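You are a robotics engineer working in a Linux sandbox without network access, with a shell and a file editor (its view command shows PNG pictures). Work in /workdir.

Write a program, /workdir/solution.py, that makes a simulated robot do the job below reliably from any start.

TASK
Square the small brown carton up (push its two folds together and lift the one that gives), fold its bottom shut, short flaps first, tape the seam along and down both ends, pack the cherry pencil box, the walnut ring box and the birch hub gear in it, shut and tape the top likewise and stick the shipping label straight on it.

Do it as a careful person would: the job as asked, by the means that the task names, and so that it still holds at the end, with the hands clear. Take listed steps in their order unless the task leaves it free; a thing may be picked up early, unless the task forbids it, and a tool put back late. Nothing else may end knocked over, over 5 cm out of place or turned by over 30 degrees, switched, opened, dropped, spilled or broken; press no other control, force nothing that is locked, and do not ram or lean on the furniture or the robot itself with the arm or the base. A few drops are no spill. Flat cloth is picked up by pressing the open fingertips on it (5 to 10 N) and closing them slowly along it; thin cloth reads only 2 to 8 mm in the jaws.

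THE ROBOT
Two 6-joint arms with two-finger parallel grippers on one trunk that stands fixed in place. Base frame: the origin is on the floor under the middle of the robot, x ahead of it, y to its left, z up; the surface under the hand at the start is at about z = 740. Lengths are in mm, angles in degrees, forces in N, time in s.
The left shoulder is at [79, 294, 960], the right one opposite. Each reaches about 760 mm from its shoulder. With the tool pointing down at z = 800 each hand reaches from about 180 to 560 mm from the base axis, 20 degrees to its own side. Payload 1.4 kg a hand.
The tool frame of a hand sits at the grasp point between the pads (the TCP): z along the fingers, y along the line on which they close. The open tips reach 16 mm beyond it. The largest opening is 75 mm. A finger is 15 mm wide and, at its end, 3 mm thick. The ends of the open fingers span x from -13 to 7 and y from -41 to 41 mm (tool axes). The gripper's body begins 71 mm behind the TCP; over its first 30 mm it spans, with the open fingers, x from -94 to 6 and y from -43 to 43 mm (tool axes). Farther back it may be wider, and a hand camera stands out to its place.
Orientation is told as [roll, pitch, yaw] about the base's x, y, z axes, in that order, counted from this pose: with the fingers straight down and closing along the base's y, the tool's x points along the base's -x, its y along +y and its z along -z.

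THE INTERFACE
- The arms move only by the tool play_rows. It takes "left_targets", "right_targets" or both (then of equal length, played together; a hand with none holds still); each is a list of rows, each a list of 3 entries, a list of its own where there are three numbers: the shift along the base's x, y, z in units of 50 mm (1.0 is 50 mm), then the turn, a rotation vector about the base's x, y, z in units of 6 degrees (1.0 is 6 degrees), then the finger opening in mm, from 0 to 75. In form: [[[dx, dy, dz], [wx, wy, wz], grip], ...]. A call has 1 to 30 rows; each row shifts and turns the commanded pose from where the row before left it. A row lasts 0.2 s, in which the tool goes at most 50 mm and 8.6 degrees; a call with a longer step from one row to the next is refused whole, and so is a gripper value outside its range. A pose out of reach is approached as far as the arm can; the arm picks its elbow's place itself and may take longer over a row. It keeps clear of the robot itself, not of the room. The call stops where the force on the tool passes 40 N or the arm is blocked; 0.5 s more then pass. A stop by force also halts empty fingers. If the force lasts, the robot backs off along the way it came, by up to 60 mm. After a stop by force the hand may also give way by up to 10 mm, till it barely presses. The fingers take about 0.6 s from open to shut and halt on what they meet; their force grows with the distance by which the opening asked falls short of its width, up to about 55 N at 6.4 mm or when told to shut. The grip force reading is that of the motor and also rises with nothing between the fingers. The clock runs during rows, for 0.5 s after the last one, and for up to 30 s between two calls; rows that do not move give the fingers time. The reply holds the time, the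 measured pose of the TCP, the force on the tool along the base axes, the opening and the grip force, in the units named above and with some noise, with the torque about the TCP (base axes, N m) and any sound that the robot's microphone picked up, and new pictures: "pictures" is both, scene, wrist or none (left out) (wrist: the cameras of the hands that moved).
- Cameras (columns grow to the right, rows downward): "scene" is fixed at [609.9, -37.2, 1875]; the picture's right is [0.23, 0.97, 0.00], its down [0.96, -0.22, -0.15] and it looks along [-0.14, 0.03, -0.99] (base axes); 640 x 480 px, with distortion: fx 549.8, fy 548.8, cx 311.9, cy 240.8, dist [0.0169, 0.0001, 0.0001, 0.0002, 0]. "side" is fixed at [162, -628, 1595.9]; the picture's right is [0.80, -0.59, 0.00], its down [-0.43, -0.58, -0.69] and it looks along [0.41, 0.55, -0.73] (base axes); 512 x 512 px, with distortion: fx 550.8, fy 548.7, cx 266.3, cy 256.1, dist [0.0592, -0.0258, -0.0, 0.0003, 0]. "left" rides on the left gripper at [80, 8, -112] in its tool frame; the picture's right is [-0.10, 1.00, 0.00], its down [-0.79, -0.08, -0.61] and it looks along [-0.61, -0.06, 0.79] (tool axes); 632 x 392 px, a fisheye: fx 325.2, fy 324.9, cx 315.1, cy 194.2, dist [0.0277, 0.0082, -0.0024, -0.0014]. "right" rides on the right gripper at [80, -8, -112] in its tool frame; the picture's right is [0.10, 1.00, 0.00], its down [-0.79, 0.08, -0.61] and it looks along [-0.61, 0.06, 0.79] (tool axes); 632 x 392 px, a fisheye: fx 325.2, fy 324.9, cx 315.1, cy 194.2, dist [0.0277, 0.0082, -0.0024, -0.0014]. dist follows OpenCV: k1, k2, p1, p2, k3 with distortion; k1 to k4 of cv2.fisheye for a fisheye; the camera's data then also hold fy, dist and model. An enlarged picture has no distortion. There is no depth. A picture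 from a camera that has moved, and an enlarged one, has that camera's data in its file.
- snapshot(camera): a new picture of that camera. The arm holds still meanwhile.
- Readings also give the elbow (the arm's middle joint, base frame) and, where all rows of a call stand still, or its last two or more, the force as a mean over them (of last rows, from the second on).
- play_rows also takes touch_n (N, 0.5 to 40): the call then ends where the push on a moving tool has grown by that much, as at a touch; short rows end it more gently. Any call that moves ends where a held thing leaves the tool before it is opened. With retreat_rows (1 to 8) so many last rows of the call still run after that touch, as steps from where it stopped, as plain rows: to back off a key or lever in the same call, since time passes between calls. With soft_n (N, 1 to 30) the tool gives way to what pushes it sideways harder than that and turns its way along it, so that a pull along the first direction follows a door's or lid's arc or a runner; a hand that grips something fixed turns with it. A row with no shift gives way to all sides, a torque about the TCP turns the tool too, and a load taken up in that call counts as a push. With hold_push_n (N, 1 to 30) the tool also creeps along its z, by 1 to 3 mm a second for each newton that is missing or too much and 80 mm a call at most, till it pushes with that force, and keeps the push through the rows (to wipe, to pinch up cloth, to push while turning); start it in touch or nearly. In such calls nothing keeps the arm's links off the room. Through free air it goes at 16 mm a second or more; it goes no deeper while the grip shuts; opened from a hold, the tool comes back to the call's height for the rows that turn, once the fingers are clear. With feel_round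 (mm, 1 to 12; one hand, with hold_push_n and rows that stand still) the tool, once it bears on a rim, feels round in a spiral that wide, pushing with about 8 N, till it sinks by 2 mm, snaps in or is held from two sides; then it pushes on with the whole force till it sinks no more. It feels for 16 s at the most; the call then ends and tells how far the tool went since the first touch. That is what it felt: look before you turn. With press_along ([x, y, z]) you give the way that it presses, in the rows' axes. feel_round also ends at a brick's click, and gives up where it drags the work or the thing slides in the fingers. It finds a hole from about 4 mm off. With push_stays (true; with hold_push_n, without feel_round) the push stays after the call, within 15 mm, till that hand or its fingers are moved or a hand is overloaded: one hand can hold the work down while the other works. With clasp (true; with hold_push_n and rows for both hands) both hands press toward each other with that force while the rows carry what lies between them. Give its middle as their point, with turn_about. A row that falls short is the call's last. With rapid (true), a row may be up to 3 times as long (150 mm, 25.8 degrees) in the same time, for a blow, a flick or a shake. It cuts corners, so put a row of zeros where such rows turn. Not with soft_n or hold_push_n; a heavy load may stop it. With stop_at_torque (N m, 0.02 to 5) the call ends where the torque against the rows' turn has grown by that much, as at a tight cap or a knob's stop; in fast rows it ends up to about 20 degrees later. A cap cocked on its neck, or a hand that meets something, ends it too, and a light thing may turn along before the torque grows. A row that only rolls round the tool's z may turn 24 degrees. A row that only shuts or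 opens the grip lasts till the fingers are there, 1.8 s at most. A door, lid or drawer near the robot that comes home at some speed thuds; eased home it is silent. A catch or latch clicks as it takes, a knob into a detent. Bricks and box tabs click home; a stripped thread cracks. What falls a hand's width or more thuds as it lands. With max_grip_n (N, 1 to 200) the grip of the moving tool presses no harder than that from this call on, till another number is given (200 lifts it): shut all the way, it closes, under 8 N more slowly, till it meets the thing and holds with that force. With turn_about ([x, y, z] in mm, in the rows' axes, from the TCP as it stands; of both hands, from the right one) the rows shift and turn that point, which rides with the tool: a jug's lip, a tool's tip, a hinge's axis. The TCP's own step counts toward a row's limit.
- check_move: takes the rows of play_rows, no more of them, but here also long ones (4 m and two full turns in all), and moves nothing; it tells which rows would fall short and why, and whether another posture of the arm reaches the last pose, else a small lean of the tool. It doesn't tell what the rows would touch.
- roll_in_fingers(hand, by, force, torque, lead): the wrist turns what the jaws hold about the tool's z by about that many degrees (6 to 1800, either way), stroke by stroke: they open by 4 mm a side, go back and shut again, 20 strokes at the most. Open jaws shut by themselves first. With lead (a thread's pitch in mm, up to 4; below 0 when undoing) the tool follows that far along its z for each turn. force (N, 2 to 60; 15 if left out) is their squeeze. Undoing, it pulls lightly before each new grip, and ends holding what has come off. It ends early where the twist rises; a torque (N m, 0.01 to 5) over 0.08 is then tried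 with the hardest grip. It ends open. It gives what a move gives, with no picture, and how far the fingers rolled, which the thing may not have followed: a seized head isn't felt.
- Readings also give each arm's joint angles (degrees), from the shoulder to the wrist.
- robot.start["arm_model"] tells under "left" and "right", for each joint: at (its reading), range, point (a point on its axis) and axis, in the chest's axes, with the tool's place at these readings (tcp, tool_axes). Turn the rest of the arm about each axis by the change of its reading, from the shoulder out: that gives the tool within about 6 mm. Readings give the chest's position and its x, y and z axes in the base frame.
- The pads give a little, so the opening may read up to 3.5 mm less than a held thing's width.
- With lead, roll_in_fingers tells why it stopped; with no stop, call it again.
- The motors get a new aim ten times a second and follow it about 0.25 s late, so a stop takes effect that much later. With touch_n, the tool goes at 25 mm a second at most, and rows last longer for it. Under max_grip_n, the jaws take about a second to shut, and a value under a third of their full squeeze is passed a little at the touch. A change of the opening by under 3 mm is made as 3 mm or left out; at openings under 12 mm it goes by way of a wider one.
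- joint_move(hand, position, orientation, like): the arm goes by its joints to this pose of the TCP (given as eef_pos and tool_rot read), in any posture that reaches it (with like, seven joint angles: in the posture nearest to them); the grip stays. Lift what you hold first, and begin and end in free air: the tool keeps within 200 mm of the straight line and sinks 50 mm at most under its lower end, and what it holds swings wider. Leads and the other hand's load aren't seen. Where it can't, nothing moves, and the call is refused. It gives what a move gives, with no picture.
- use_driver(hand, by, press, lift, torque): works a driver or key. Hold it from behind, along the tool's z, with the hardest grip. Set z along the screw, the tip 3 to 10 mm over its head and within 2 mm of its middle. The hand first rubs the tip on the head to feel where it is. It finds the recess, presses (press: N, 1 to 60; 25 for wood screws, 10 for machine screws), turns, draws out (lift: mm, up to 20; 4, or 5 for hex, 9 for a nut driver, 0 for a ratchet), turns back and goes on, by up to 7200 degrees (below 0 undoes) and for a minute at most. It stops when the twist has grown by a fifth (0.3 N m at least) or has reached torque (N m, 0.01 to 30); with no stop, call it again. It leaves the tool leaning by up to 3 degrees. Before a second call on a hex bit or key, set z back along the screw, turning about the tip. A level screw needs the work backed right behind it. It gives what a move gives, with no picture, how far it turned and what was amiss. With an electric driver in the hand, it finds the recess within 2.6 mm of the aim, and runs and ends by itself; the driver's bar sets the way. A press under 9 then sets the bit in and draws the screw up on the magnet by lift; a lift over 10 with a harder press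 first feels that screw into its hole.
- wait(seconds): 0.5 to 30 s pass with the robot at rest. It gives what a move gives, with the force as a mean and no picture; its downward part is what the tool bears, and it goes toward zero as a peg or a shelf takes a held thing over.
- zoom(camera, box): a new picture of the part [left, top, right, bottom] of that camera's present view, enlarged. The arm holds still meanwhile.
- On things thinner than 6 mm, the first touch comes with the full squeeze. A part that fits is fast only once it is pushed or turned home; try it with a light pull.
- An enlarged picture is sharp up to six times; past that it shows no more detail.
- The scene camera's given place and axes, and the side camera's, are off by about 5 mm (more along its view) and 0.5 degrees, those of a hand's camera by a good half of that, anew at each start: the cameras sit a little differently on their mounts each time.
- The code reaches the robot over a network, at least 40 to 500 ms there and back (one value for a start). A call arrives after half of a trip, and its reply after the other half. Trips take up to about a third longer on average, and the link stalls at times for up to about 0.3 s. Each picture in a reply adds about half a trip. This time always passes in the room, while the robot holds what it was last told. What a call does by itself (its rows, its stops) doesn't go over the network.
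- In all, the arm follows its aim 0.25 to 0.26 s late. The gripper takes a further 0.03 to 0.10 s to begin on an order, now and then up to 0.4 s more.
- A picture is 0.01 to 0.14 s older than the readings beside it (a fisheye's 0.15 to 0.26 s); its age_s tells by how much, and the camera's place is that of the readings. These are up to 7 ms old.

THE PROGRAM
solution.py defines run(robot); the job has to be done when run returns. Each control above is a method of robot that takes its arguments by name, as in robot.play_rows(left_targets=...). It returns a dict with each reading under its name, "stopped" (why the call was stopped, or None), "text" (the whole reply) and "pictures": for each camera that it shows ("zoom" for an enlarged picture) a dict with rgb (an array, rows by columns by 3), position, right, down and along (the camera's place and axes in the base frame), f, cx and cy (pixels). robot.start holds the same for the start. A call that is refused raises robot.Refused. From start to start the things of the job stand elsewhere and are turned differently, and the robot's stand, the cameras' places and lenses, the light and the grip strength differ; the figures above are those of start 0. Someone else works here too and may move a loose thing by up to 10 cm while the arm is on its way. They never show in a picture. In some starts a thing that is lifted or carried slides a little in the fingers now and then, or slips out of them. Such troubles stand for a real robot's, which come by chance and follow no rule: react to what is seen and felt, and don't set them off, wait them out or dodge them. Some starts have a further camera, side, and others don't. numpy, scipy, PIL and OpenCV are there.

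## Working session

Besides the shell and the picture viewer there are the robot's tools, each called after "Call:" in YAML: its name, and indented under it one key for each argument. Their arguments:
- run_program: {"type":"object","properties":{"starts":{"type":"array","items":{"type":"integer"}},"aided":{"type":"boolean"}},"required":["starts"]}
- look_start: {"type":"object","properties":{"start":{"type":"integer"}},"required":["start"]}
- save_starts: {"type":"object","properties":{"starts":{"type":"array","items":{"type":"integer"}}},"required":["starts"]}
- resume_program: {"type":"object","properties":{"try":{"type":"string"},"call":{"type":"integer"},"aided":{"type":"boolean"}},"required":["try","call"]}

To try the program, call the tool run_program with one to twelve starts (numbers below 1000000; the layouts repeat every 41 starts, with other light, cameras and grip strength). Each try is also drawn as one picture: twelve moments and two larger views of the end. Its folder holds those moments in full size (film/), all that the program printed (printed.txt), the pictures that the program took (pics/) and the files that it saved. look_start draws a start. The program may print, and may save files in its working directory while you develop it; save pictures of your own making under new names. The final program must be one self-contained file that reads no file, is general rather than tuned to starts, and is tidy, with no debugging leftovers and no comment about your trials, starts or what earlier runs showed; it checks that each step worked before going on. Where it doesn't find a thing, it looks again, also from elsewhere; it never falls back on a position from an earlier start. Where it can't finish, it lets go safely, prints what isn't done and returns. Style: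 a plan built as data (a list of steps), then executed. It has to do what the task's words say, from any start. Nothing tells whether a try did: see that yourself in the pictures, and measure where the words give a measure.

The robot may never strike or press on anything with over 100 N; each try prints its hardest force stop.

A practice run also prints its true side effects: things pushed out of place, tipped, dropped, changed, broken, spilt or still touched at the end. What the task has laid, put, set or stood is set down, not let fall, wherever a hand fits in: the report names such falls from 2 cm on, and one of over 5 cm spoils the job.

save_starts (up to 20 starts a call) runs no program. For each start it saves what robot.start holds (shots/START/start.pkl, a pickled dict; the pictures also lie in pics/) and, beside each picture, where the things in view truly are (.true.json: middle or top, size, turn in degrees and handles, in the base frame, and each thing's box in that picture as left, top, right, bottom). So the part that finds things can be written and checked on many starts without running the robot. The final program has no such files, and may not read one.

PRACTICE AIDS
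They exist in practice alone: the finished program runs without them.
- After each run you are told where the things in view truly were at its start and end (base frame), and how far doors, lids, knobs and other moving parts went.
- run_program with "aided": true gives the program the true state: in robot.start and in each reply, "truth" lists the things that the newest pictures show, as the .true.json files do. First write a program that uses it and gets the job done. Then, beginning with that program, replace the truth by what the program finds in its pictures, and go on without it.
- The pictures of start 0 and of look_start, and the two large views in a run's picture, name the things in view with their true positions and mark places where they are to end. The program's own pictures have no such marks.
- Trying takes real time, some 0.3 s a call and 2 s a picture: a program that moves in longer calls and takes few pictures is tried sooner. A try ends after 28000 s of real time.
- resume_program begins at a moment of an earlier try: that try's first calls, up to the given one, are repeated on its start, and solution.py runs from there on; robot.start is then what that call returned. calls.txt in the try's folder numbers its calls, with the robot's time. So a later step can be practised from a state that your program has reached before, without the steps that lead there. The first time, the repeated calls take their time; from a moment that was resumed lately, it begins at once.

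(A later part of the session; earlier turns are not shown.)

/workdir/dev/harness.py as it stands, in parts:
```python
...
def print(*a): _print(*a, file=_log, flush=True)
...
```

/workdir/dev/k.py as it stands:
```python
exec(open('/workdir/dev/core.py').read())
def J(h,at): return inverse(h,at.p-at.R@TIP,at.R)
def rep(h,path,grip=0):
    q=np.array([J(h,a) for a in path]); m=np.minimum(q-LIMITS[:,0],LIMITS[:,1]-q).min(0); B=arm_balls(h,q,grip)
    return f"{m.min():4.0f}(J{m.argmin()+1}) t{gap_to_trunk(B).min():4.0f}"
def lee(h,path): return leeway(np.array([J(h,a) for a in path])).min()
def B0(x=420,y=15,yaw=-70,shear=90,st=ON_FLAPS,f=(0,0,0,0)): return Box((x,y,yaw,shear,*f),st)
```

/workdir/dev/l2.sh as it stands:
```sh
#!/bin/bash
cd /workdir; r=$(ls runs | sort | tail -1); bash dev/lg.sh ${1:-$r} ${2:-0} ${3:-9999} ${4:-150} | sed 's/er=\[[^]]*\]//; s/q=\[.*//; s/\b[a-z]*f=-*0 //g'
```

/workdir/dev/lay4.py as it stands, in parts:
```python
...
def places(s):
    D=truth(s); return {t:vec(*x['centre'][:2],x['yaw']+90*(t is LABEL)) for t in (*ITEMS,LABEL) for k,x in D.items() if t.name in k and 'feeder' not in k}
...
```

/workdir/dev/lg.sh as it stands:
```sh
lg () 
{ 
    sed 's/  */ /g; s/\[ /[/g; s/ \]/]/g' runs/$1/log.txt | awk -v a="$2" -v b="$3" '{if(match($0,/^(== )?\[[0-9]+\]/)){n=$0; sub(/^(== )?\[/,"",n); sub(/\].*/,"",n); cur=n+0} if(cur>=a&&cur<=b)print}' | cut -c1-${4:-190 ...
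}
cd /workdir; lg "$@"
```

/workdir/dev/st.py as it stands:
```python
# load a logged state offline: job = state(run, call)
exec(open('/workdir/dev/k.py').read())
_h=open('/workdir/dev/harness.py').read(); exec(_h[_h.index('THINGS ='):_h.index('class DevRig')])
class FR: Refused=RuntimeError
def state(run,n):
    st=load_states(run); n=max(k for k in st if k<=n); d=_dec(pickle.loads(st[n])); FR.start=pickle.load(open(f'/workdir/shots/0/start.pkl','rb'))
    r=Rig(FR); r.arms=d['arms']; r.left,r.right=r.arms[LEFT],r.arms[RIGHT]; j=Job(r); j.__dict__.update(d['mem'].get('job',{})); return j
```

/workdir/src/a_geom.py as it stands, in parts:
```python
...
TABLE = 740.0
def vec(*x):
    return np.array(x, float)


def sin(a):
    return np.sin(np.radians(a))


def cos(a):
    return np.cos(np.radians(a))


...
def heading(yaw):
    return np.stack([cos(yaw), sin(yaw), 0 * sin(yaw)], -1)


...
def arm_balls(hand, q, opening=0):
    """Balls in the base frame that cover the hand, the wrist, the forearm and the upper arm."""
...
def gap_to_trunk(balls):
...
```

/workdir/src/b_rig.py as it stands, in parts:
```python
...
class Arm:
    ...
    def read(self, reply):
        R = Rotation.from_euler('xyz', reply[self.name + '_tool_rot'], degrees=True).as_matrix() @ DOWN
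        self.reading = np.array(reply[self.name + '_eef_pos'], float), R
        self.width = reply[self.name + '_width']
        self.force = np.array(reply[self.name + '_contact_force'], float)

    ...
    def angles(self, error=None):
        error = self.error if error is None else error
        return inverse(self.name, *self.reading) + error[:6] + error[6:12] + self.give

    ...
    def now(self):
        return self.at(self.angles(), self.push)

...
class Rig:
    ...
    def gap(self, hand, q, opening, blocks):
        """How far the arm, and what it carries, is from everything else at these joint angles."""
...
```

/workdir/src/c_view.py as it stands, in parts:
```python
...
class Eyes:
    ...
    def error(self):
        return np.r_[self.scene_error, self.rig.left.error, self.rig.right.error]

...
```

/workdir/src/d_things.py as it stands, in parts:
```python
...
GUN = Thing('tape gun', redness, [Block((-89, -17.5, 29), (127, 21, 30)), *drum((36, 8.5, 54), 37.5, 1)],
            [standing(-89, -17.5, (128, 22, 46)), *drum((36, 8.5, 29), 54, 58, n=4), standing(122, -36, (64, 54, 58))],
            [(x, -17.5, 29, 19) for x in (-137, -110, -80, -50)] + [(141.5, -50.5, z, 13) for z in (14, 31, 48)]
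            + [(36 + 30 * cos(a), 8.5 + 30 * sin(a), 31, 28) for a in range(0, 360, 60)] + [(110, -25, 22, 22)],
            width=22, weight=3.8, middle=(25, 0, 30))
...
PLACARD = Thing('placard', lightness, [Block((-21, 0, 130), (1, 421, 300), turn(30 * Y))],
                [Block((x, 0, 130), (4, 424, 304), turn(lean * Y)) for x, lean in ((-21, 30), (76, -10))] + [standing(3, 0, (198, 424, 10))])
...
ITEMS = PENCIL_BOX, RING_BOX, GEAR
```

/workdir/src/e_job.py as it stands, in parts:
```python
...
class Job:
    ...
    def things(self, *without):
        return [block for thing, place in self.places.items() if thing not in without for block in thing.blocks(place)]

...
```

View /workdir/dev/t.png

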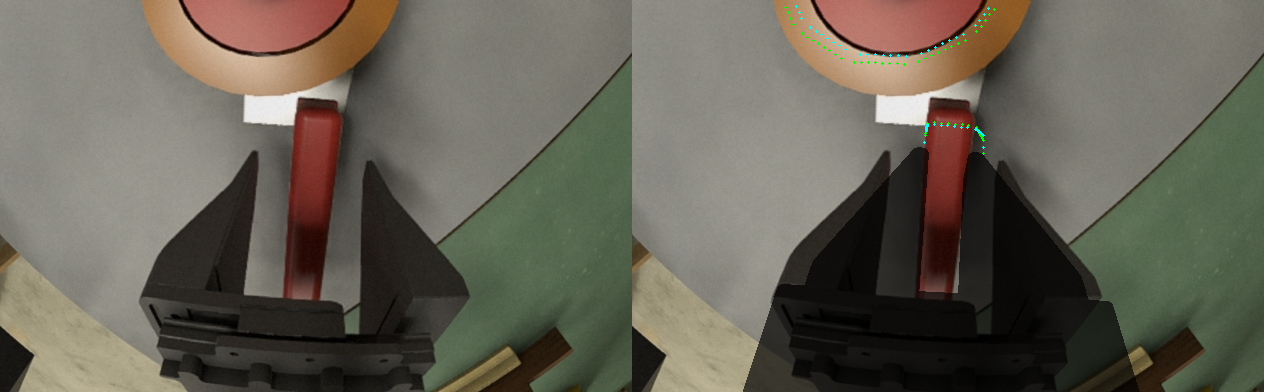

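```bash
cd /workdir; for s in 56 53 41 66; do echo "## $s"; awk '/^== .* (11|19) tape/{p=1} /^== .* (12|20) lay/{p=0} p' runs/092_start$s/log.txt | grep -E "beyond|^\[|heard|==" | sed -E 's/ er \[.*//; s/ t=.*//; s/\[.heard: (.*).\]/\1/; s/>> //; s/beyond (-?[0-9]+\.[0-9]).*/b\1/; s/^ +//' | tr '\n' ';' | cut -c1-1300; echo; done
```

```text
## 56
== [263] 11 tape the bottom's seam along and down both ends;[270] rip;b2.2;[272] rip;[273] wall [124.9 -2.2 -11.7];[277] over [106.7 0.7 13.2];[278] rip;b2.5;[280] rip;[281] top [60.5 2.7 14.5];[286] edge;[288] rip, rip, rip;[289] end [-98.2 -1.6 14.4];[293] round [-126.8 1.4 -10.6];[294] rip;b0.3;[295] left [-125 1 -9.8];[298] rip;[299] down [-126.4 1.4 -47.6];[301] snap;[302] 22 [-142.1 1.6 -53];== [564] 19 tape the top's seam along and down both ends;[573] rip, snap, rip;b1.8;[575] snap, rip, rip;[576] wall [125.1 0.3 -11.2];[580] over [102.4 0.8 13.3];[581] rip;b0.9;[583] rip;[584] top [62.8 3.5 14.5];[589] edge;[591] rip, rip, rip;[592] end [-101.4 -3.1 14.1];[596] round [-128.6 -0.1 -10];[597] rip;b-1.2;[598] left [-125 0.3 -8];[601] rip;[602] down [-126 1.1 -46.9];[604] snap, rip, snap, rip, snap;[605] 22 [-139.1 -1.6 -50.9];

## 53
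== [283] 11 tape the bottom's seam along and down both ends;b2.3;[296] rip, rip;[297] wall [126.4 2.7 -9.5];[301] over [111.4 6.9 14.7];[302] rip;b1.3;[304] rip;[305] top [66.7 4.8 14.6];[310] edge;[312] rip, rip, rip;[313] end [-96.4 4.2 16.4];[317] round [-124.8 10.9 1];b1.1;[319] left [-125 9.5 0.6];[323] down [-125.8 6.6 -42.5];[325] snap;[326] 22 [-137.1 9.3 -49.4];

## 41
== [332] 11 tape the bottom's seam along and down both ends;[342] rip;b1.0;[344] rip;[345] wall [124.8 -2.8 -7];[349] over [102.3 2.1 18.7];[350] rip;b4.5;[352] rip;[353] top [57.7 0.2 14.5];[358] edge;[360] rip, rip, rip;[361] end [-109.1 3.7 13.3];[365] round [-132.5 5.1 -5.3];[366] rip;b-1.6;[367] left [-125 3 -4.3];[370] rip;[371] down [-126.5 2.6 -44.9];[373] rip, snap;[374] 22 [-141.3 1.6 -46.6];

## 66
== [318] 11 tape the bottom's seam along and down both ends;b4.1;[329] rip, rip;[330] wall [125 0.4 -11.8];[334] over [104.6 2.7 11.3];[335] rip;b2.4;[337] rip;[338] top [62.5 4.7 14.2];[343] edge;[345] rip, rip, rip;[346] end [-100.9 0.1 14.6];[350] round [-129.9 1.2 -11.8];[351] rip;b2.0;[352] left [-125 0.1 -7.9];[355] rip;[356] down [-125.9 2 -48.5];[358] snap;[359] 22 [-142.6 1.6 -53.8];== [626] 19 tape the top's seam along and down both ends;[636] rip;b5.3;[638] rip;[639] wall [125.2 2.7 -5.7];[643] over [103.8 3.1 17.3];[644] rip;b2.5;[646] rip, rip;[647] top [56.1 1.8 14.3];[652] edge;[654] rip, rip, rip;[655] end [-106.6 2.8 15.7];[659] round [-134.4 5 -8.7];[660] rip;b-0.0;[661] left [-125 0.4 -7.7];[664] rip, rip;[665] down [-126.2 1.9 -48.6];[667] snap, rip, snap;[668] 22 [-142.3 2.2 -51.5];
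```

```bash
cd /workdir; cat src/i_turn.py src/j_pack.py; bash dev/l2.sh 092_start53 375 450 170 | cut -c1-170 | sed 's/cnt=.*err/err/' | head -50
```

```text
# ----------------------------------------------------------------------------- turning the carton over

TURNING = 415, 15, -85                                  # where the carton is turned over and packed
PIVOT = 95.0                                            # from the taped bottom to the line about which it swings
TIP_CORNERS = vec(*itertools.product((-5.5, 5.5), (-1.5, 1.5), (-1.5,)))


def pivots(place, height, rolls, out=0, force=0):
    """A corner of each hand's shut fingertips on an end of the carton; the hands are rolled about the line between them."""
    u, w, poses = heading(place[2]), heading(place[2] + 90), {}
    for hand, roll, toward, twist in zip(HANDS, rolls, (45, 34), (0, 25)):
        inward = SIDE[hand] * u
        R = turn(roll * u) @ aim(tan(toward) * inward - Z, -w) @ turn(twist * Z)
        corner = max(TIP_CORNERS @ R.T, key=inward.dot)
        poses[hand] = At(vec(*place[:2], TABLE + height) - (LENGTH / 2 + BOARD + 2 + out) * inward - corner, R, 0, force * inward)
    return poses


def clasp(job, height, rolls, aside=0):
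    """Takes the carton between the fingertips, so far aside from the middle of its ends."""
    def place(box):
        return vec(*box.at(0, aside)[:2], box.yaw)

    held = place(job.approach(lambda box: pivots(place(box), height + 25, rolls, 32), shear=2))
    job.move(10, **pivots(held, height, rolls, 15))
    job.rig.settle(*HANDS)
    job.move(5, **pivots(held, height, rolls))
    job.move(rows=5, **pivots(held, height, rolls, force=6.5)); job.rig.show('clasp'); job.rig.seen()
    return held


def unclasp(job, height, rolls):
    job.move(5, **pivots(TURNING, height - 3, rolls, force=5.5)); job.rig.show('down'); job.rig.seen()
    job.move(rows=5, **pivots(TURNING, height, rolls))
    job.move(10, **together(pivots(TURNING, height + 3, rolls, 15), pivots(TURNING, height + 20, rolls, 35)))


def bring_to_turning(job):
    if job.box.stance == ON_FLAPS and (np.abs(job.box.numbers[:3] - TURNING) > (25, 25, 8)).any():
        start = clasp(job, 120, (-3, 62))
        job.move(10, 4, **together(*(pivots(start + t * (TURNING - start), 131, rolls, force=6.5)
                                     for t, rolls in ((0, (-3, 62)), (0.5, (0, 50)), (1, (0, 35))))))
        job.rig.show('there'); job.rig.seen()
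        unclasp(job, 120, (0, 35))
        job.box = job.box.but(**dict(zip(NUMBERS, TURNING)))


def turn_over(job):
    """Lifts the carton between two fingertips near its open rim, so that its taped bottom swings down by its weight."""
    if job.box.stance == UPRIGHT:
        return
    start = clasp(job, FLAP + HEIGHT + BOARD - PIVOT, (0, 12), 5)
    job.move(20, 5, **together(pivots(start, 150, (10, 20), force=6.5), pivots(TURNING, 160, (45, 48), force=6.5)))
    job.rig.show('up'); job.rig.seen()
    job.move(spin=3, **together(*(pivots(TURNING, 150, rolls, force=5.5) for rolls in ((25, 60), (45, 40), (25, 55), (35, 45)))))
    job.rig.show('hanging'); job.rig.seen()
    unclasp(job, PIVOT, (30, 45))
    job.box = Box((*TURNING, 90, 0, 0, 0, 0), UPRIGHT)
    job.find_box(*HANDS, free=HANDS, shear=3, left=5, right=5)

# ----------------------------------------------------------------------------- packing

def across(hand, thing, lean, x=0, tilt=0):
    """A hold across a thing, the fingers leaning along it, and tilted if need be."""
    return Hold(hand, thing, (x + 7 * sin(lean), 0, GRIP_HEIGHT[thing] + 7 * sin(lean) + 24 * abs(sin(tilt))),
                turn(tilt * X) @ aim(tan(lean) * X - Z, -X), worth=25 - 1.2 * abs(tilt))


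def all_holds(hand, thing):
    holds = [across(hand, thing, lean, x, tilt) for lean in (0, 20, 35, 48) for x in (0, -40, 40) if abs(x) < thing.span / 3
             for tilt in ((0,) if thing is GEAR else (0, -19, 19))]
    by_hub = [Hold(hand, GEAR, (4, 0, 20), turn(a * Z) @ tool(0, lean), 25, 3) for a in (0, 15) for lean in (-15, 46, 49, 52)]
    return holds + by_hub * (thing is GEAR)


GRIP_HEIGHT = {PENCIL_BOX: 13, RING_BOX: 17, GEAR: 1}
PACKING = {GEAR: (across(LEFT, GEAR, 35), (77, 28), 14),                # the hold, the fingertips' place in the carton, their tilt
           RING_BOX: (across(LEFT, RING_BOX, 16, 20), (39, 30), 16),
           PENCIL_BOX: (across(LEFT, PENCIL_BOX, 35, 42), (72, -28), -12)}
FLOOR = TABLE + 2.5 * BOARD


def in_the_way(job):
    """Where the carton and the hands at it will sweep over the table, as long as it is still to be formed."""
    if job.box.stance == UPRIGHT:
        return []
    return [*(lying(*place, (390, 270, 60)) for place in np.linspace(job.box.numbers[:3], job.opening_place, 6)[1:]),
            lying(*job.opening_place, (530, 140, 60)), lying(*job.spot, WORK_YAW, (300, 230, 60)),
            lying(*FORMING[:2], FORMING[2] + 10, (430, 250, 60)), lying(*TURNING, (330, 220, 60))]


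def lies_ready(job, thing, place):
    """Whether the thing is out of the carton's way there, and the left hand can take it for packing."""
    box = job.box if job.box.stance == UPRIGHT else Box((*(TURNING + 15 * Y), 90, 0, 0, 0, 0), UPRIGHT)
    blocks = job.things(thing) + job.walls() + box.plates()
    return all(block.gap(thing.cover(place)) > 8 for block in in_the_way(job)) and any(
        PACKING[thing][0].ease(job, place + (0, 0, a), blocks) > 3 for a in range(0, 360, thing.period))


def lay_ready(job, thing):
    """Moves a thing, if need be from one hand to the other, to where it lies ready."""
    holds = {hand: all_holds(hand, thing) for hand in HANDS}
    for _ in range(3):
        blocks, start = job.blocks(thing), job.places[thing]
        if lies_ready(job, thing, start):
            return
        hand = LEFT if easiest(job, holds[LEFT]) else RIGHT
        job.park(OTHER[hand])
        hold = pick(job, *holds[hand])
        places = [vec(x, y, a) for x in range(240, 660, 20) for y in range(-100, 480, 20) for a in range(-90, 91, 30)]
        for place in sorted(places, key=lambda p: norm((p - (420, 330, 0)) * (1, 1, 0.3))):
            balls = thing.cover(place)
            if (job.margin(balls[:, :3]).min() > 55 and hold.ease(job, place, blocks) > 0 and min(block.gap(balls) for block in blocks) > 35
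                    and (hand == RIGHT or lies_ready(job, thing, place))):
                break
        else:
            place = start
        put(job, hold, place)
    raise Fault(f'there is no good place for the {thing.name}')


def make_room(job):
    for thing in sorted(ITEMS, key=lambda item: -job.places[item][1]):
        lay_ready(job, thing)
    job.park(*HANDS)


def pack(job, thing):
    """Sets a thing down in the carton; the hand leans so that it and its camera pass between the flaps."""
    hold, place, tilt = PACKING[thing]

    def inside(up):
        box = job.box
        height = FLOOR + hold.tip[2] * cos(tilt) + thing.width / 2 * abs(sin(tilt)) + up
        return At(box.at(*place) * LEVEL + height * Z, turn(tilt * box.u) @ hold.at((0, 0, box.yaw)).R, None, STILL)

    lay_ready(job, thing)
    pick(job, hold)
    job.go(left=inside(195))
    check_hold(job, hold)
    job.find_box(LEFT, shear=2)
    job.move(15, left=inside(150))
    for up in (110, 55):
        job.rig.settle(LEFT)
        job.move(8, left=inside(up)); job.rig.show(f'in {up}', [LEFT]); job.rig.seen()
    job.move(6, left=inside(1)); job.rig.show('down', [LEFT]); job.rig.seen(); job.rig.dlook('side', job.box.at(), 330, 'in')
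    job.rig.rest()
    if job.left.now.p[2] > inside(14).p[2]:
        raise Fault(f'the {thing.name} does not reach the bottom of the carton')
    release(job, hold, 10)
    job.packed.append(thing)
    job.move(10, left=inside(185)); job.rig.seen()
[378] clasp t=653.8
 l p=[399 128.6 823.2] e=[0.4 0.1 0.3]  F=[-4.5 6.1 0.7] w=0.0 
 r p=[433.4 -101.7 821.3] e=[-1 -0.5 -1.3]  F=[-0.7 -7.2 -1.3] w=0.0 
 C [338.0, 5.0, 866.0] yaw -83.0 tilt 90 bbf=90 fbf=90 lbf=90 rbf=90 ltf=-1 rtf=1 bw=89 lw=91 rw=91
[380] up t=657.5
 l p=[402.4 112.1 917.6] e=[-7.9 -17.9 15.2]  F=[2.6 -0.9 -0.9] w=0.0 
 r p=[422.9 -84.8 899.8] e=[-7.7 16.5 -1.2]  F=[5.1 0.2 -1.2] w=0.0 
 C [491.0, 50.0, 792.0] yaw -83.0 tilt 90 bbf=90 lbf=90 rbf=90 ftf=1 ltf=6 rtf=1 bw=89 lw=91 rw=91
[382] hanging t=663.6
 l p=[401.2 111 904.9] e=[-9.4 -19.1 13.5]  F=[4.1 0.3 -0.1] w=0.0 
 r p=[421.8 -80.6 900.7] e=[-8.8 20.7 10]  F=[-4.1 -0.6 1] w=0.0 
 C [491.0, 51.0, 792.0] yaw -83.0 tilt 90 bbf=90 lbf=90 rbf=90 ftf=1 ltf=7 rtf=1 bw=89 lw=91 rw=91
[384] down t=667.2
 l p=[404.6 88.9 889.3] e=[-6.2 -41.1 56.4]  F=[-3 -2.1 8.2] w=0.0 
 r p=[420.9 -82.5 840.8] e=[-9.7 18.8 8]  F=[0.4 -0.2 2.9] w=0.0 
 C [493.0, 69.0, 815.0] yaw -82.0 tilt 90 bbf=90 lbf=90 rbf=90 ftf=1 ltf=57 rtf=1 bw=89 lw=91 rw=91
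[391] fit False [415 15 -85 90 0 0 0 0] d=[0 0 0 0] err [-11.8 -116.3 -51.5] -12.0
 C [503.0, 138.0, 845.0] yaw -73.0 tilt 89 bbf=90 fbf=90 lbf=90 rbf=90 btf=1 ftf=1 ltf=69 rtf=1 bw=89 lw=91
[395] fit True [426.4 120.2 -64.4 88.5 8.1 2 1.2 0.6] d=[11.4 105.2 20.6 -1.5] err [-3.7 -3.6 1.5] -0.4
 C [500.0, 155.0, 792.0] yaw -64.0 tilt 90 bbf=90 lbf=90 rbf=90 btf=1 ftf=1 ltf=29 rtf=1 bw=89 lw=91 rw=91
== [395] 15 pack the hub gear t=None
[400] hub gear True [440.3 318.7 329.4] d=[0.3 -1.3 -0.6] cnt=[[58, 52], [37, 35]] |s|=1.4 true [445.0, 320.0, 754.0] 90.0
[410] hub gear True [440.2 317.6 329.3] d=[-0.1 -1.1 -0.1] cnt=[[8, 8], [69, 63]] |s|=1.2 true [445.0, 320.0, 754.0] 90.0
[413] grip t=709.4
 l p=[445.8 315.2 747.6] e=[1.1 0.3 1.4]  F=[-1.6 0.2 3.4] w=54.0 
[424] hub gear True [443.2 341.8 -1.1] d=[3.2 1.8 -1.1] cnt=[[16, 16], [37, 37]] |s|=0.4 true [448.0, 343.0, 754.0] 119.0
[432] hub gear True [444.5 344.1 -0.2] d=[1.3 2.4 0.9] cnt=[[0, 0], [55, 55]] |s|=0.3 true [448.0, 343.0, 754.0] 119.0
[440] grip t=746.8
 l p=[448.7 345.2 745.2] e=[0.2 1.1 0.2]  F=[1.3 -0.9 -0.7] w=54.0 
[445] fit True [425.9 120.7 -64.4 88.8 8.8 1.8 2.4 1.7] d=[-0.5 0.5 -0 0.3] err [-4.4 -2.7 1.5] -0.4
 C [500.0, 155.0, 792.0] yaw -64.0 tilt 90 bbf=90 fbf=90 rbf=90 btf=1 ftf=1 ltf=29 rtf=1 bw=89 lw=91 rw=91
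```

```bash
cd /workdir; for d in runs/092_start56 runs/092_start66 runs/091_start5 runs/091_start35 runs/082_start{18,22,36,9}; do echo "## $d"; awk '/^== .* 14 turn/{p=1} /^== .* 15 pack/{p=0} p' $d/log.txt | grep -A3 -E "\] (clasp|up|hanging|down)" | tail -19 | grep -v "^--" | sed -E 's/ er=.*//; s/p=\[[^]]*\]//; s/ t=.*//; s/\b[a-z]bf=[0-9-]+//g; s/[bf]tf=[0-9-]+//g; s/ [blr]w=[0-9]+//g; s/\.0//g' | tr -s ' ' | tr '\n' ' ' | sed 's/\[[0-9]*\] /\n/g'; echo; done
```

```text
## runs/092_start56
 r e=[-1.2 -0.8 3.5]  C [339, 9, 866] yaw -85 tilt 90 ltf=-1 rtf=1 
clasp  l e=[-0.2 -1.5 0.5]  r e=[1.6 -0.3 -0.1]  C [340, 9, 867] yaw -85 tilt 90 ltf=-1 rtf=1 
up  l e=[-6.4 -0.7 -7.6]  r e=[-6 0.3 -7.8]  C [519, 21, 882] yaw -88 tilt 119 ltf=6 rtf=1 
hanging  l e=[-6.6 -2.4 -4.1]  r e=[-2.4 2.6 0.4]  C [487, 19, 799] yaw -84 tilt 78 ltf=9 rtf=2 
down  l e=[-0.4 -3.1 3]  r e=[10.9 -1.3 12.1]  C [511, 25, 792] yaw -83 tilt 90 ltf=1 rtf=2 
## runs/092_start66
 r e=[-0.7 1.2 2.9]  C [343, 13, 866] yaw -88 tilt 90 ltf=-1 rtf=1 
clasp  l e=[-1.2 -3.4 1.4]  r e=[0.7 1.4 1]  C [344, 14, 866] yaw -88 tilt 90 ltf=-1 rtf=1 
up  l e=[-7.2 -2.5 -5.8]  r e=[-7.3 2.5 -5.2]  C [515, 23, 908] yaw -86 tilt 129 ltf=1 rtf=1 
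hanging  l e=[-4.6 -2.1 -4.1]  r e=[0.6 3.6 4]  C [497, 23, 821] yaw -83 tilt 81 ltf=4 rtf=1 
down  l e=[-3.9 -3.1 1.2]  r e=[8.3 3 12.2]  C [512, 28, 792] yaw -82 tilt 90 ltf=1 rtf=1 
## runs/091_start5

## runs/091_start35

## runs/082_start18

## runs/082_start22

## runs/082_start36

## runs/082_start9
```

```bash
cd /workdir; ls runs/092_start53 | grep -v "^[ftv][0-9]" ; grep -n "heard" runs/092_start53/log.txt | tail -5; awk '/^== .* 14 turn/{p=1} /^== .* 15 pack/{p=0} p' runs/092_start53/log.txt | cut -c1-200 | head -32; ls runs/092_start53/film; sed -n '375,420p' runs/092_start53/calls.txt | cut -c1-100 | head -40
```

```text
calls.txt
film
film.png
log.txt
pics
printed.txt
solution.py
states.log
146:   [296] >> ['heard: rip, rip']
149:   [302] >> ['heard: rip']
151:   [304] >> ['heard: rip']
157:   [312] >> ['heard: rip, rip, rip']
164:   [325] >> ['heard: snap']
== [342] 14 turn the carton over t=None
[348] fit True [414.6 -64.1 -39.7 90.6 90 89.9 87.8 89] d=[-0.4 0.2 0.1 -0.2] cnt=[[234, 210], [153, 125], [71, 49]] |s|=2.1 err [-3.6 -0.5 0.5] 0.3
    C [370.0, -123.0, 866.0] yaw -40.0 tilt 90 bbf=90 fbf=90 lbf=90 rbf=90 ftf=1 ltf=-1 rtf=1 bw=89 lw=91 rw=91
[357] clasp t=626.8
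    l p=[329 16.9 856.6] e=[-0.5 3.4 -1] er=[0.5 0.3 0.3] F=[-6.1 5.6 1.1] w=0.0 q=[ 40   5 146 -16  88  92]
    r p=[510.9 -135.3 859.8] e=[2.9 -0.2 -2.5] er=[-0.1 -0.5 -0.4] F=[10.6 -5.9 -1.8] w=0.0 q=[  2  48  79  44  23 -39]
    C [371.0, -123.0, 867.0] yaw -39.0 tilt 90 bbf=90 fbf=90 lbf=90 rbf=90 ftf=1 ltf=-1 rtf=1 bw=89 lw=91 rw=91
[359] there t=631.2
    l p=[410.5 131.7 873.3] e=[0.1 1.7 4.5] er=[2.1 0.6 -0.3] F=[-5.7 5.7 0.6] w=0.0 q=[  7  29 102  37  46  16]
    r p=[429.7 -102 863.1] e=[-1 -0.7 -7.7] er=[-3.9 0.4 2] F=[4.5 -4.5 -2.1] w=0.0 q=[ 14  14 127   0  61  33]
    C [337.0, 8.0, 874.0] yaw -85.0 tilt 88 bbf=90 fbf=90 lbf=90 rbf=90 btf=-0 ltf=-1 rtf=1 bw=89 lw=91 rw=91
[361] down t=632.9
    l p=[404.9 132 858.8] e=[-5.5 2 3.9] er=[1.9 1.9 -1.2] F=[-0.1 5.1 1.8] w=0.0 q=[  7  31 103  34  46  16]
    r p=[431.6 -102.8 856.8] e=[1 -1.5 0] er=[-2.8 0.4 0.9] F=[0.5 -4.7 2.5] w=0.0 q=[ 14  16 128  -4  61  33]
    C [339.0, 6.0, 868.0] yaw -84.0 tilt 90 bbf=90 fbf=90 lbf=90 rbf=90 ftf=1 ltf=-1 rtf=1 bw=89 lw=91 rw=91
[370] fit True [411.7 14.3 -83.7 90.8 89.9 89.9 87.4 88.7] d=[-3.3 -0.7 1.3 0.2] cnt=[[234, 207], [154, 108], [109, 101]] |s|=2.4 err [-3.2 -0.1 0.5] 0.3
    C [339.0, 5.0, 866.0] yaw -84.0 tilt 90 bbf=90 fbf=90 lbf=90 rbf=90 btf=-0 ltf=-1 rtf=1 bw=89 lw=91 rw=91
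[378] clasp t=653.8
    l p=[399 128.6 823.2] e=[0.4 0.1 0.3] er=[0.1 -0 0.1] F=[-4.5 6.1 0.7] w=0.0 q=[  7  32 111  25  46  18]
    r p=[433.4 -101.7 821.3] e=[-1 -0.5 -1.3] er=[-0.3 0.4 -0.1] F=[-0.7 -7.2 -1.3] w=0.0 q=[ 12  34 105  26  57  32]
    C [338.0, 5.0, 866.0] yaw -83.0 tilt 90 bbf=90 fbf=90 lbf=90 rbf=90 btf=-0 ltf=-1 rtf=1 bw=89 lw=91 rw=91
[380] up t=657.5
    l p=[402.4 112.1 917.6] e=[-7.9 -17.9 15.2] er=[-2.8 -1.3 -3] F=[2.6 -0.9 -0.9] w=0.0 q=[ 11   1 140 -15  57  13]
    r p=[422.9 -84.8 899.8] e=[-7.7 16.5 -1.2] er=[0.7 0.6 2.9] F=[5.1 0.2 -1.2] w=0.0 q=[ 15   6 136 -13  63  32]
    C [491.0, 50.0, 792.0] yaw -83.0 tilt 90 bbf=90 lbf=90 rbf=90 btf=-0 ftf=1 ltf=6 rtf=1 bw=89 lw=91 rw=91
[382] hanging t=663.6
    l p=[401.2 111 904.9] e=[-9.4 -19.1 13.5] er=[-3.8 -0.1 -3.4] F=[4.1 0.3 -0.1] w=0.0 q=[ 10   6 133  -4  54  15]
    r p=[421.8 -80.6 900.7] e=[-8.8 20.7 10] er=[3.1 -0.5 4.1] F=[-4.1 -0.6 1] w=0.0 q=[ 14   8 134 -11  63  33]
    C [491.0, 51.0, 792.0] yaw -83.0 tilt 90 bbf=90 lbf=90 rbf=90 btf=-0 ftf=1 ltf=7 rtf=1 bw=89 lw=91 rw=91
[384] down t=667.2
    l p=[404.6 88.9 889.3] e=[-6.2 -41.1 56.4] er=[-12.6 -4.1 -8.2] F=[-3 -2.1 8.2] w=0.0 q=[  9  18 134 -11  53  15]
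    r p=[420.9 -82.5 840.8] e=[-9.7 18.8 8] er=[2.7 0.1 3.7] F=[0.4 -0.2 2.9] w=0.0 q=[ 14  19 139 -26  63  33]
00_0s.png
01_85s.png
02_142s.png
03_280s.png
04_408s.png
05_496s.png
06_575s.png
07_658s.png
08_773s.png
09_864s.png
10_917s.png
11_1000s.png
375 649.0 s play_rows
376 650.4 s wait
377 652.1 s play_rows
378 653.8 s play_rows
379 654.0 s snapshot
380 657.5 s play_rows
381 657.8 s snapshot
382 663.6 s play_rows
383 663.9 s snapshot
384 667.2 s play_rows
385 667.4 s snapshot
386 669.2 s play_rows
387 671.0 s play_rows
388 672.4 s wait
389 672.6 s zoom
390 673.0 s snapshot
391 673.3 s snapshot
392 677.7 s play_rows
393 679.2 s wait
394 679.4 s snapshot
395 679.8 s zoom
396 684.1 s play_rows
397 689.0 s play_rows
398 690.5 s wait
399 690.7 s zoom
400 691.1 s snapshot
401 694.1 s play_rows
402 695.5 s wait
403 696.6 s play_rows
404 698.0 s wait
405 699.0 s play_rows
406 700.4 s wait
407 701.3 s play_rows
408 702.7 s wait
409 702.9 s zoom
410 703.2 s snapshot
411 706.3 s play_rows
412 707.7 s wait
413 709.4 s play_rows
414 711.8 s play_rows
```

View /workdir/runs/092_start53/film/07_658s.png

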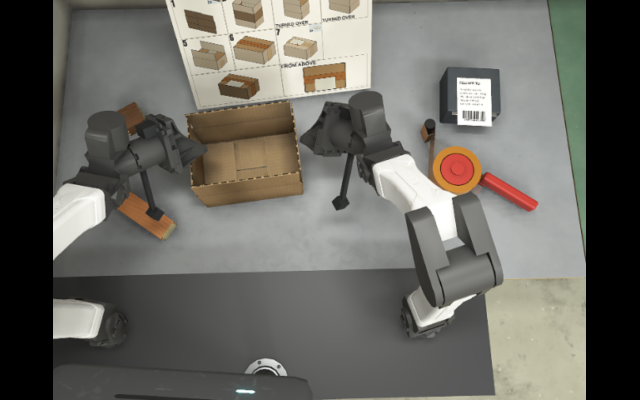

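```bash
cd /workdir; awk '/^== .* (11|19) tape/{p=1} /^== .* (12|20) lay/{p=0} p' runs/092_start53/log.txt | grep -E "^\[" | cut -c1-120; awk '/^== .* (11|19) tape/{p=1} /^== .* (12|20) lay/{p=0} p' runs/092_start56/log.txt | grep -E "^\[" | cut -c1-120 | head -10; python3 - <<'E'
exec(open('/workdir/dev/st.py').read())
for run,ns in (('092_start53',(283,289,290,291,292,297,305,313,317,319,323)),('092_start56',(273,281,289,293,295,299))):
  for n in ns:
    j=state(run,n); a=j.right; print(run,n,np.round(a.q).astype(int), np.round(a.angles()-a.q,1), np.round(a.error[:6],1), np.round(a.trim,1))
j=state('092_start53',378); print(j.places[PLACARD])
for a in range(0,360,30):
    p=vec(415,15,TABLE+155)+123*(cos(a)*heading(5)+sin(a)*Z)
    print(a, round(min(b.gap(np.array([[*(p+s*heading(-85)),0] for s in (-113,0,113)])) for b in j.things(*ITEMS))),end='; ')
E
```

```text
[297] wall [126.4 2.7 -9.5] er [0.1 0.2 -0] F [5.8 0.2 -7.7]
[301] over [111.4 6.9 14.7] er [0.6 -0.7 -0.1] F [4.9 3.8 -0.9]
[305] top [66.7 4.8 14.6] er [0.8 -3.3 -1.1] F [3.5 3.6 6.1]
[310] edge t=549.0
[313] end [-96.4 4.2 16.4] er [-0.7 -1.5 1.6] F [2.9 -2.4 -1.2]
[317] round [-124.8 10.9 1] er [1.6 -0.1 1.1] F [-0.1 0.2 -1.5]
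[319] left [-125 9.5 0.6] er [1.2 -0.3 1.2] F [-8.6 2.8 -2]
[323] down [-125.8 6.6 -42.5] er [1 -0.4 1.4] F [-4.3 0.6 -0.8]
[326] 22 [-137.1 9.3 -49.4] er [1.3 -1 1.9] F [-1.6 0.5 -5.6]
[273] wall [124.9 -2.2 -11.7] er [-1.1 0.4 -0] F [5.9 -0.9 -7.8]
[277] over [106.7 0.7 13.2] er [-0.3 0.5 -0.2] F [4.6 3.9 -1.2]
[281] top [60.5 2.7 14.5] er [0.2 -1.6 -1.6] F [3.1 3.5 6.4]
[286] edge t=525.4
[289] end [-98.2 -1.6 14.4] er [-0.5 -0.8 -0.4] F [4.2 -3.2 1]
[293] round [-126.8 1.4 -10.6] er [0.5 0.7 -0.4] F [-0.6 0.1 -1]
[295] left [-125 1 -9.8] er [-0 -0 -0.1] F [-8.5 3.1 -4.2]
[299] down [-126.4 1.4 -47.6] er [0.2 0 0.1] F [-5 -1.1 -1.2]
[302] 22 [-142.1 1.6 -53] er [0 0.7 0.9] F [-2.5 4.2 -3.6]
[576] wall [125.1 0.3 -11.2] er [-0.5 -0.2 0.2] F [7.3 -0.3 -6.9]
092_start53 283 [-53  26 103  56  76  73] [ 0.1  0.2 -0.6  0.3 -0.1 -0.1] [ 0.2  0.1  0.   3.1  1.4 -1. ] [0. 0. 0. 0. 0. 0.]
092_start53 289 [  2  12 102  -3  44 -16] [-0.   0.2  0.4  0.2  0.1  0. ] [ 0.2  0.1  0.   3.1  1.4 -1. ] [ 0.3 -0.2  0.1 -0.7  0.   0. ]
092_start53 290 [  2  12 102  -3  44 -16] [-0.   0.1  0.2  0.4  0.1  0. ] [ 0.2  0.1  0.   3.1  1.4 -1. ] [ 0.3 -0.2  0.1 -0.7  0.   0. ]
092_start53 291 [  2  12 102  -3  44 -16] [0.1 0.3 0.4 2.1 0.1 0.1] [ 0.2  0.1  0.   3.1  1.4 -1. ] [ 0.3 -0.3 -0.1 -0.7 -0.1  0. ]
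092_start53 292 [  2  12 102  -3  44 -16] [-0.1  0.2 -0.5 -1.1  0.1  0.1] [ 0.2  0.1  0.   3.1  1.4 -1. ] [0. 0. 0. 0. 0. 0.]
092_start53 297 [  4   8  98   5  46 -15] [-0.   0.6 -0.  -0.8 -0.1  0.3] [ 0.2  0.1  0.   3.1  1.4 -1. ] [0. 0. 0. 0. 0. 0.]
092_start53 305 [ 14  -4 106   6  56 -11] [-0.4  0.4 -0.1 -1.6  1.4 -2.3] [ 0.2  0.1  0.   3.1  1.4 -1. ] [0. 0. 0. 0. 0. 0.]
092_start53 313 [ 84  -3 124 -17 135 -41] [-0.9 -0.4  0.4  0.1 -2.3 -2. ] [ 0.2  0.1  0.   3.1  1.4 -1. ] [0. 0. 0. 0. 0. 0.]
092_start53 317 [ 90   6 124 -26 141 -45] [-0.8 -0.7  0.3 -2.5 -1.7 -2.3] [ 0.2  0.1  0.   3.1  1.4 -1. ] [0. 0. 0. 0. 0. 0.]
092_start53 319 [ 90   5 125 -26 141 -45] [-0.6 -0.6 -0.  -1.7 -1.5 -2.1] [ 0.2  0.1  0.   3.1  1.4 -1. ] [0. 0. 0. 0. 0. 0.]
092_start53 323 [ 89  10 130 -37 141 -45] [ 0.  -0.7  0.5 -1.9 -1.2 -2. ] [ 0.2  0.1  0.   3.1  1.4 -1. ] [0. 0. 0. 0. 0. 0.]
092_start56 273 [  7  13  94   3  52 -12] [ 0.1  0.9 -1.   1.5  0.2 -0.4] [-0.1  0.1  0.3 -2.5 -0.6  0.8] [ 0.   0.   0.  -0.3  0.   0. ]
092_start56 281 [ 18   3 102   3  62  -8] [-0.5  0.5 -0.7 -0.3  1.5 -1.1] [-0.1  0.1  0.3 -2.5 -0.6  0.8] [ 0.   0.   0.  -0.3  0.   0. ]
092_start56 289 [ 79   8 114 -18 133 -42] [-0.2  0.2 -0.2  0.5  0.3 -0.5] [-0.1  0.1  0.3 -2.5 -0.6  0.8] [ 0.   0.   0.  -0.3  0.   0. ]
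092_start56 293 [ 84  16 114 -26 139 -46] [-0.3  0.   0.1 -0.6  0.   0.5] [-0.1  0.1  0.3 -2.5 -0.6  0.8] [ 0.   0.   0.  -0.3  0.   0. ]
092_start56 295 [ 84  16 114 -26 139 -46] [-0.1  0.3 -0.2 -0.1 -0.  -0. ] [-0.1  0.1  0.3 -2.5 -0.6  0.8] [ 0.   0.   0.  -0.3  0.   0. ]
092_start56 299 [ 84  20 118 -36 139 -46] [ 0.1 -0.  -0.4  0.2  0.  -0.1] [-0.1  0.1  0.3 -2.5 -0.6  0.8] [ 0.   0.   0.  -0.3  0.   0. ]
[681.5 -31.1   5.9]
0 110; 30 155; 60 216; 90 278; 120 323; 150 312; 180 287; 210 271; 240 227; 270 163; 300 108; 330 93; 
```

```bash
cd /workdir; bash dev/l2.sh 092_start66 188 236 170 | cut -c1-170 | sed 's/cnt=.*true/true/' | head -40; bash dev/l2.sh 092_start66 684 710 170 | cut -c1-170 | sed 's/cnt=.*true/true/'; sed -n '195,206p' runs/092_start66/calls.txt; python3 - <<'E'
exec(open('/workdir/dev/st.py').read())
for n in (199,200,201,202,203,703,704,705):
    j=state('092_start66',n); a=j.right; b=arm_balls(RIGHT,a.angles(),a.grip); print(n,a.now.p,np.round(a.angles()).astype(int),a.force,a.width,'trunk',round(gap_to_trunk(b)),j.held and j.held.tip)
print(j.taken[GUN], j.table)
E
```

```text
== [188] 9 turn the tape gun for the taping t=304.1
[192] tape gun True [332.3 -328.6 7.7] d=[-3.1 -2.6 0.5] true [335.0, -330.0, 769.0] 7.0
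[198] tape gun True [333.4 -328.6 7.7] d=[1.1 0 -0] true [335.0, -330.0, 769.0] 7.0
 [203] >> ['stopped in row 1 (right hand): the force on the tool passed its limit at 40 N (the readings are from after the stop); the commanded pose is now the measured o
Could not turn the tape gun for the taping: the move was cut short: stopped in row 1 (right hand): the force on the tool passed its limit at 40 N (the readings are from a
[218] fit True [421.8 -65.8 -46 90.7 22.2 24.3 0.7 -6.9] d=[-10.2 -10.8 -7 6.9] cnt=[[370, 325], [154, 138], [140, 123]] |s|=1.4 err [-3.5 2.3 0.5] 0.0
 C [371.0, -122.0, 866.0] yaw -46.0 tilt 90 bbf=-8 fbf=1 lbf=23 rbf=23 ftf=1 rtf=2 lw=91 rw=91
[222] tape gun True [333.2 -328.2 7.7] d=[-0.2 0.4 0] true [336.0, -330.0, 769.0] 7.0
[228] tape gun True [333.6 -328.5 7.5] d=[0.3 -0.3 -0.2] true [336.0, -330.0, 769.0] 7.0
[236] grip t=379.2
 r p=[288.3 -349.1 748.9] e=[-0 3 0.9]  F=[-4.5 1.1 23.5] w=22.2 
[684] fit True [430.7 -51 -40.1 89.7 89.9 89.9 88.8 90] d=[-0.5 0.2 0.1 -0.3] cnt=[[214, 193]] |s|=0.3 err [-3.7 0.2 1.5] -0.1
 C [484.0, 7.0, 792.0] yaw -40.0 tilt 90 bbf=90 btf=90 ftf=90 ltf=90 rtf=90 bw=90 lw=90 rw=90
== [684] 22 put the tape gun back t=None
[688] tape gun True [353.6 -334.9 37.9] d=[1.6 -1.7 0.5] true [357.0, -337.0, 769.0] 37.0
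[698] tape gun True [354.1 -333.9 37.7] d=[0.5 1 -0.2] true [357.0, -337.0, 769.0] 37.0
 [705] >> ['stopped in row 1 (right hand): the force on the tool passed its limit at 40 N (the readings are from after the stop); the commanded pose is now the measured o
Could not put the tape gun back: the move was cut short: stopped in row 1 (right hand): the force on the tool passed its limit at 40 N (the readings are from after the st
195 315.9 s play_rows
196 317.2 s wait
197 317.3 s zoom
198 317.5 s snapshot
199 322.6 s play_rows
200 323.9 s wait
201 324.7 s play_rows
202 326.1 s wait
203 327.3 s play_rows
204 328.6 s play_rows
205 329.8 s play_rows
206 331.2 s play_rows
199 [ 275.7 -349.8  756.4] [-12  21 134  27  90 -20] [-2.5  1.3 13.8] 51.5 trunk 34 None
200 [ 275.1 -349.7  756.1] [-12  22 134  27  90 -20] [-2.8  0.8 12.8] 51.5 trunk 34 None
201 [ 274.3 -349.4  754.4] [-12  22 134  27  90 -20] [-4.3  1.2 20.6] 51.5 trunk 32 None
202 [ 274.3 -349.3  754.2] [-12  22 134  27  90 -20] [-4.2  0.4 21.2] 51.5 trunk 32 None
203 [ 272.2 -348.3  753.9] [-12  22 134  27  90 -20] [-0.7 -1.   3.3] 51.5 trunk 32 None
703 [ 312.8 -380.   756. ] [-11  27 125  31  91 -49] [-5.2 -7.7 32. ] 51.5 trunk 68 None
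704 [ 312.4 -379.9  755.7] [-11  27 125  31  91 -49] [-5.8 -5.8 31.3] 51.8 trunk 68 None
705 [ 313.5 -372.7  747.4] [-11  29 126  29  89 -49] [-0.4 -0.4 -1. ] 51.8 trunk 69 None
[array([ 333.6, -328.5,    7.5]), array([ 352.8, -335.1,   37.5]), array([ 352. , -333.2,   37.4])] [494.   51.5   0.2]
```

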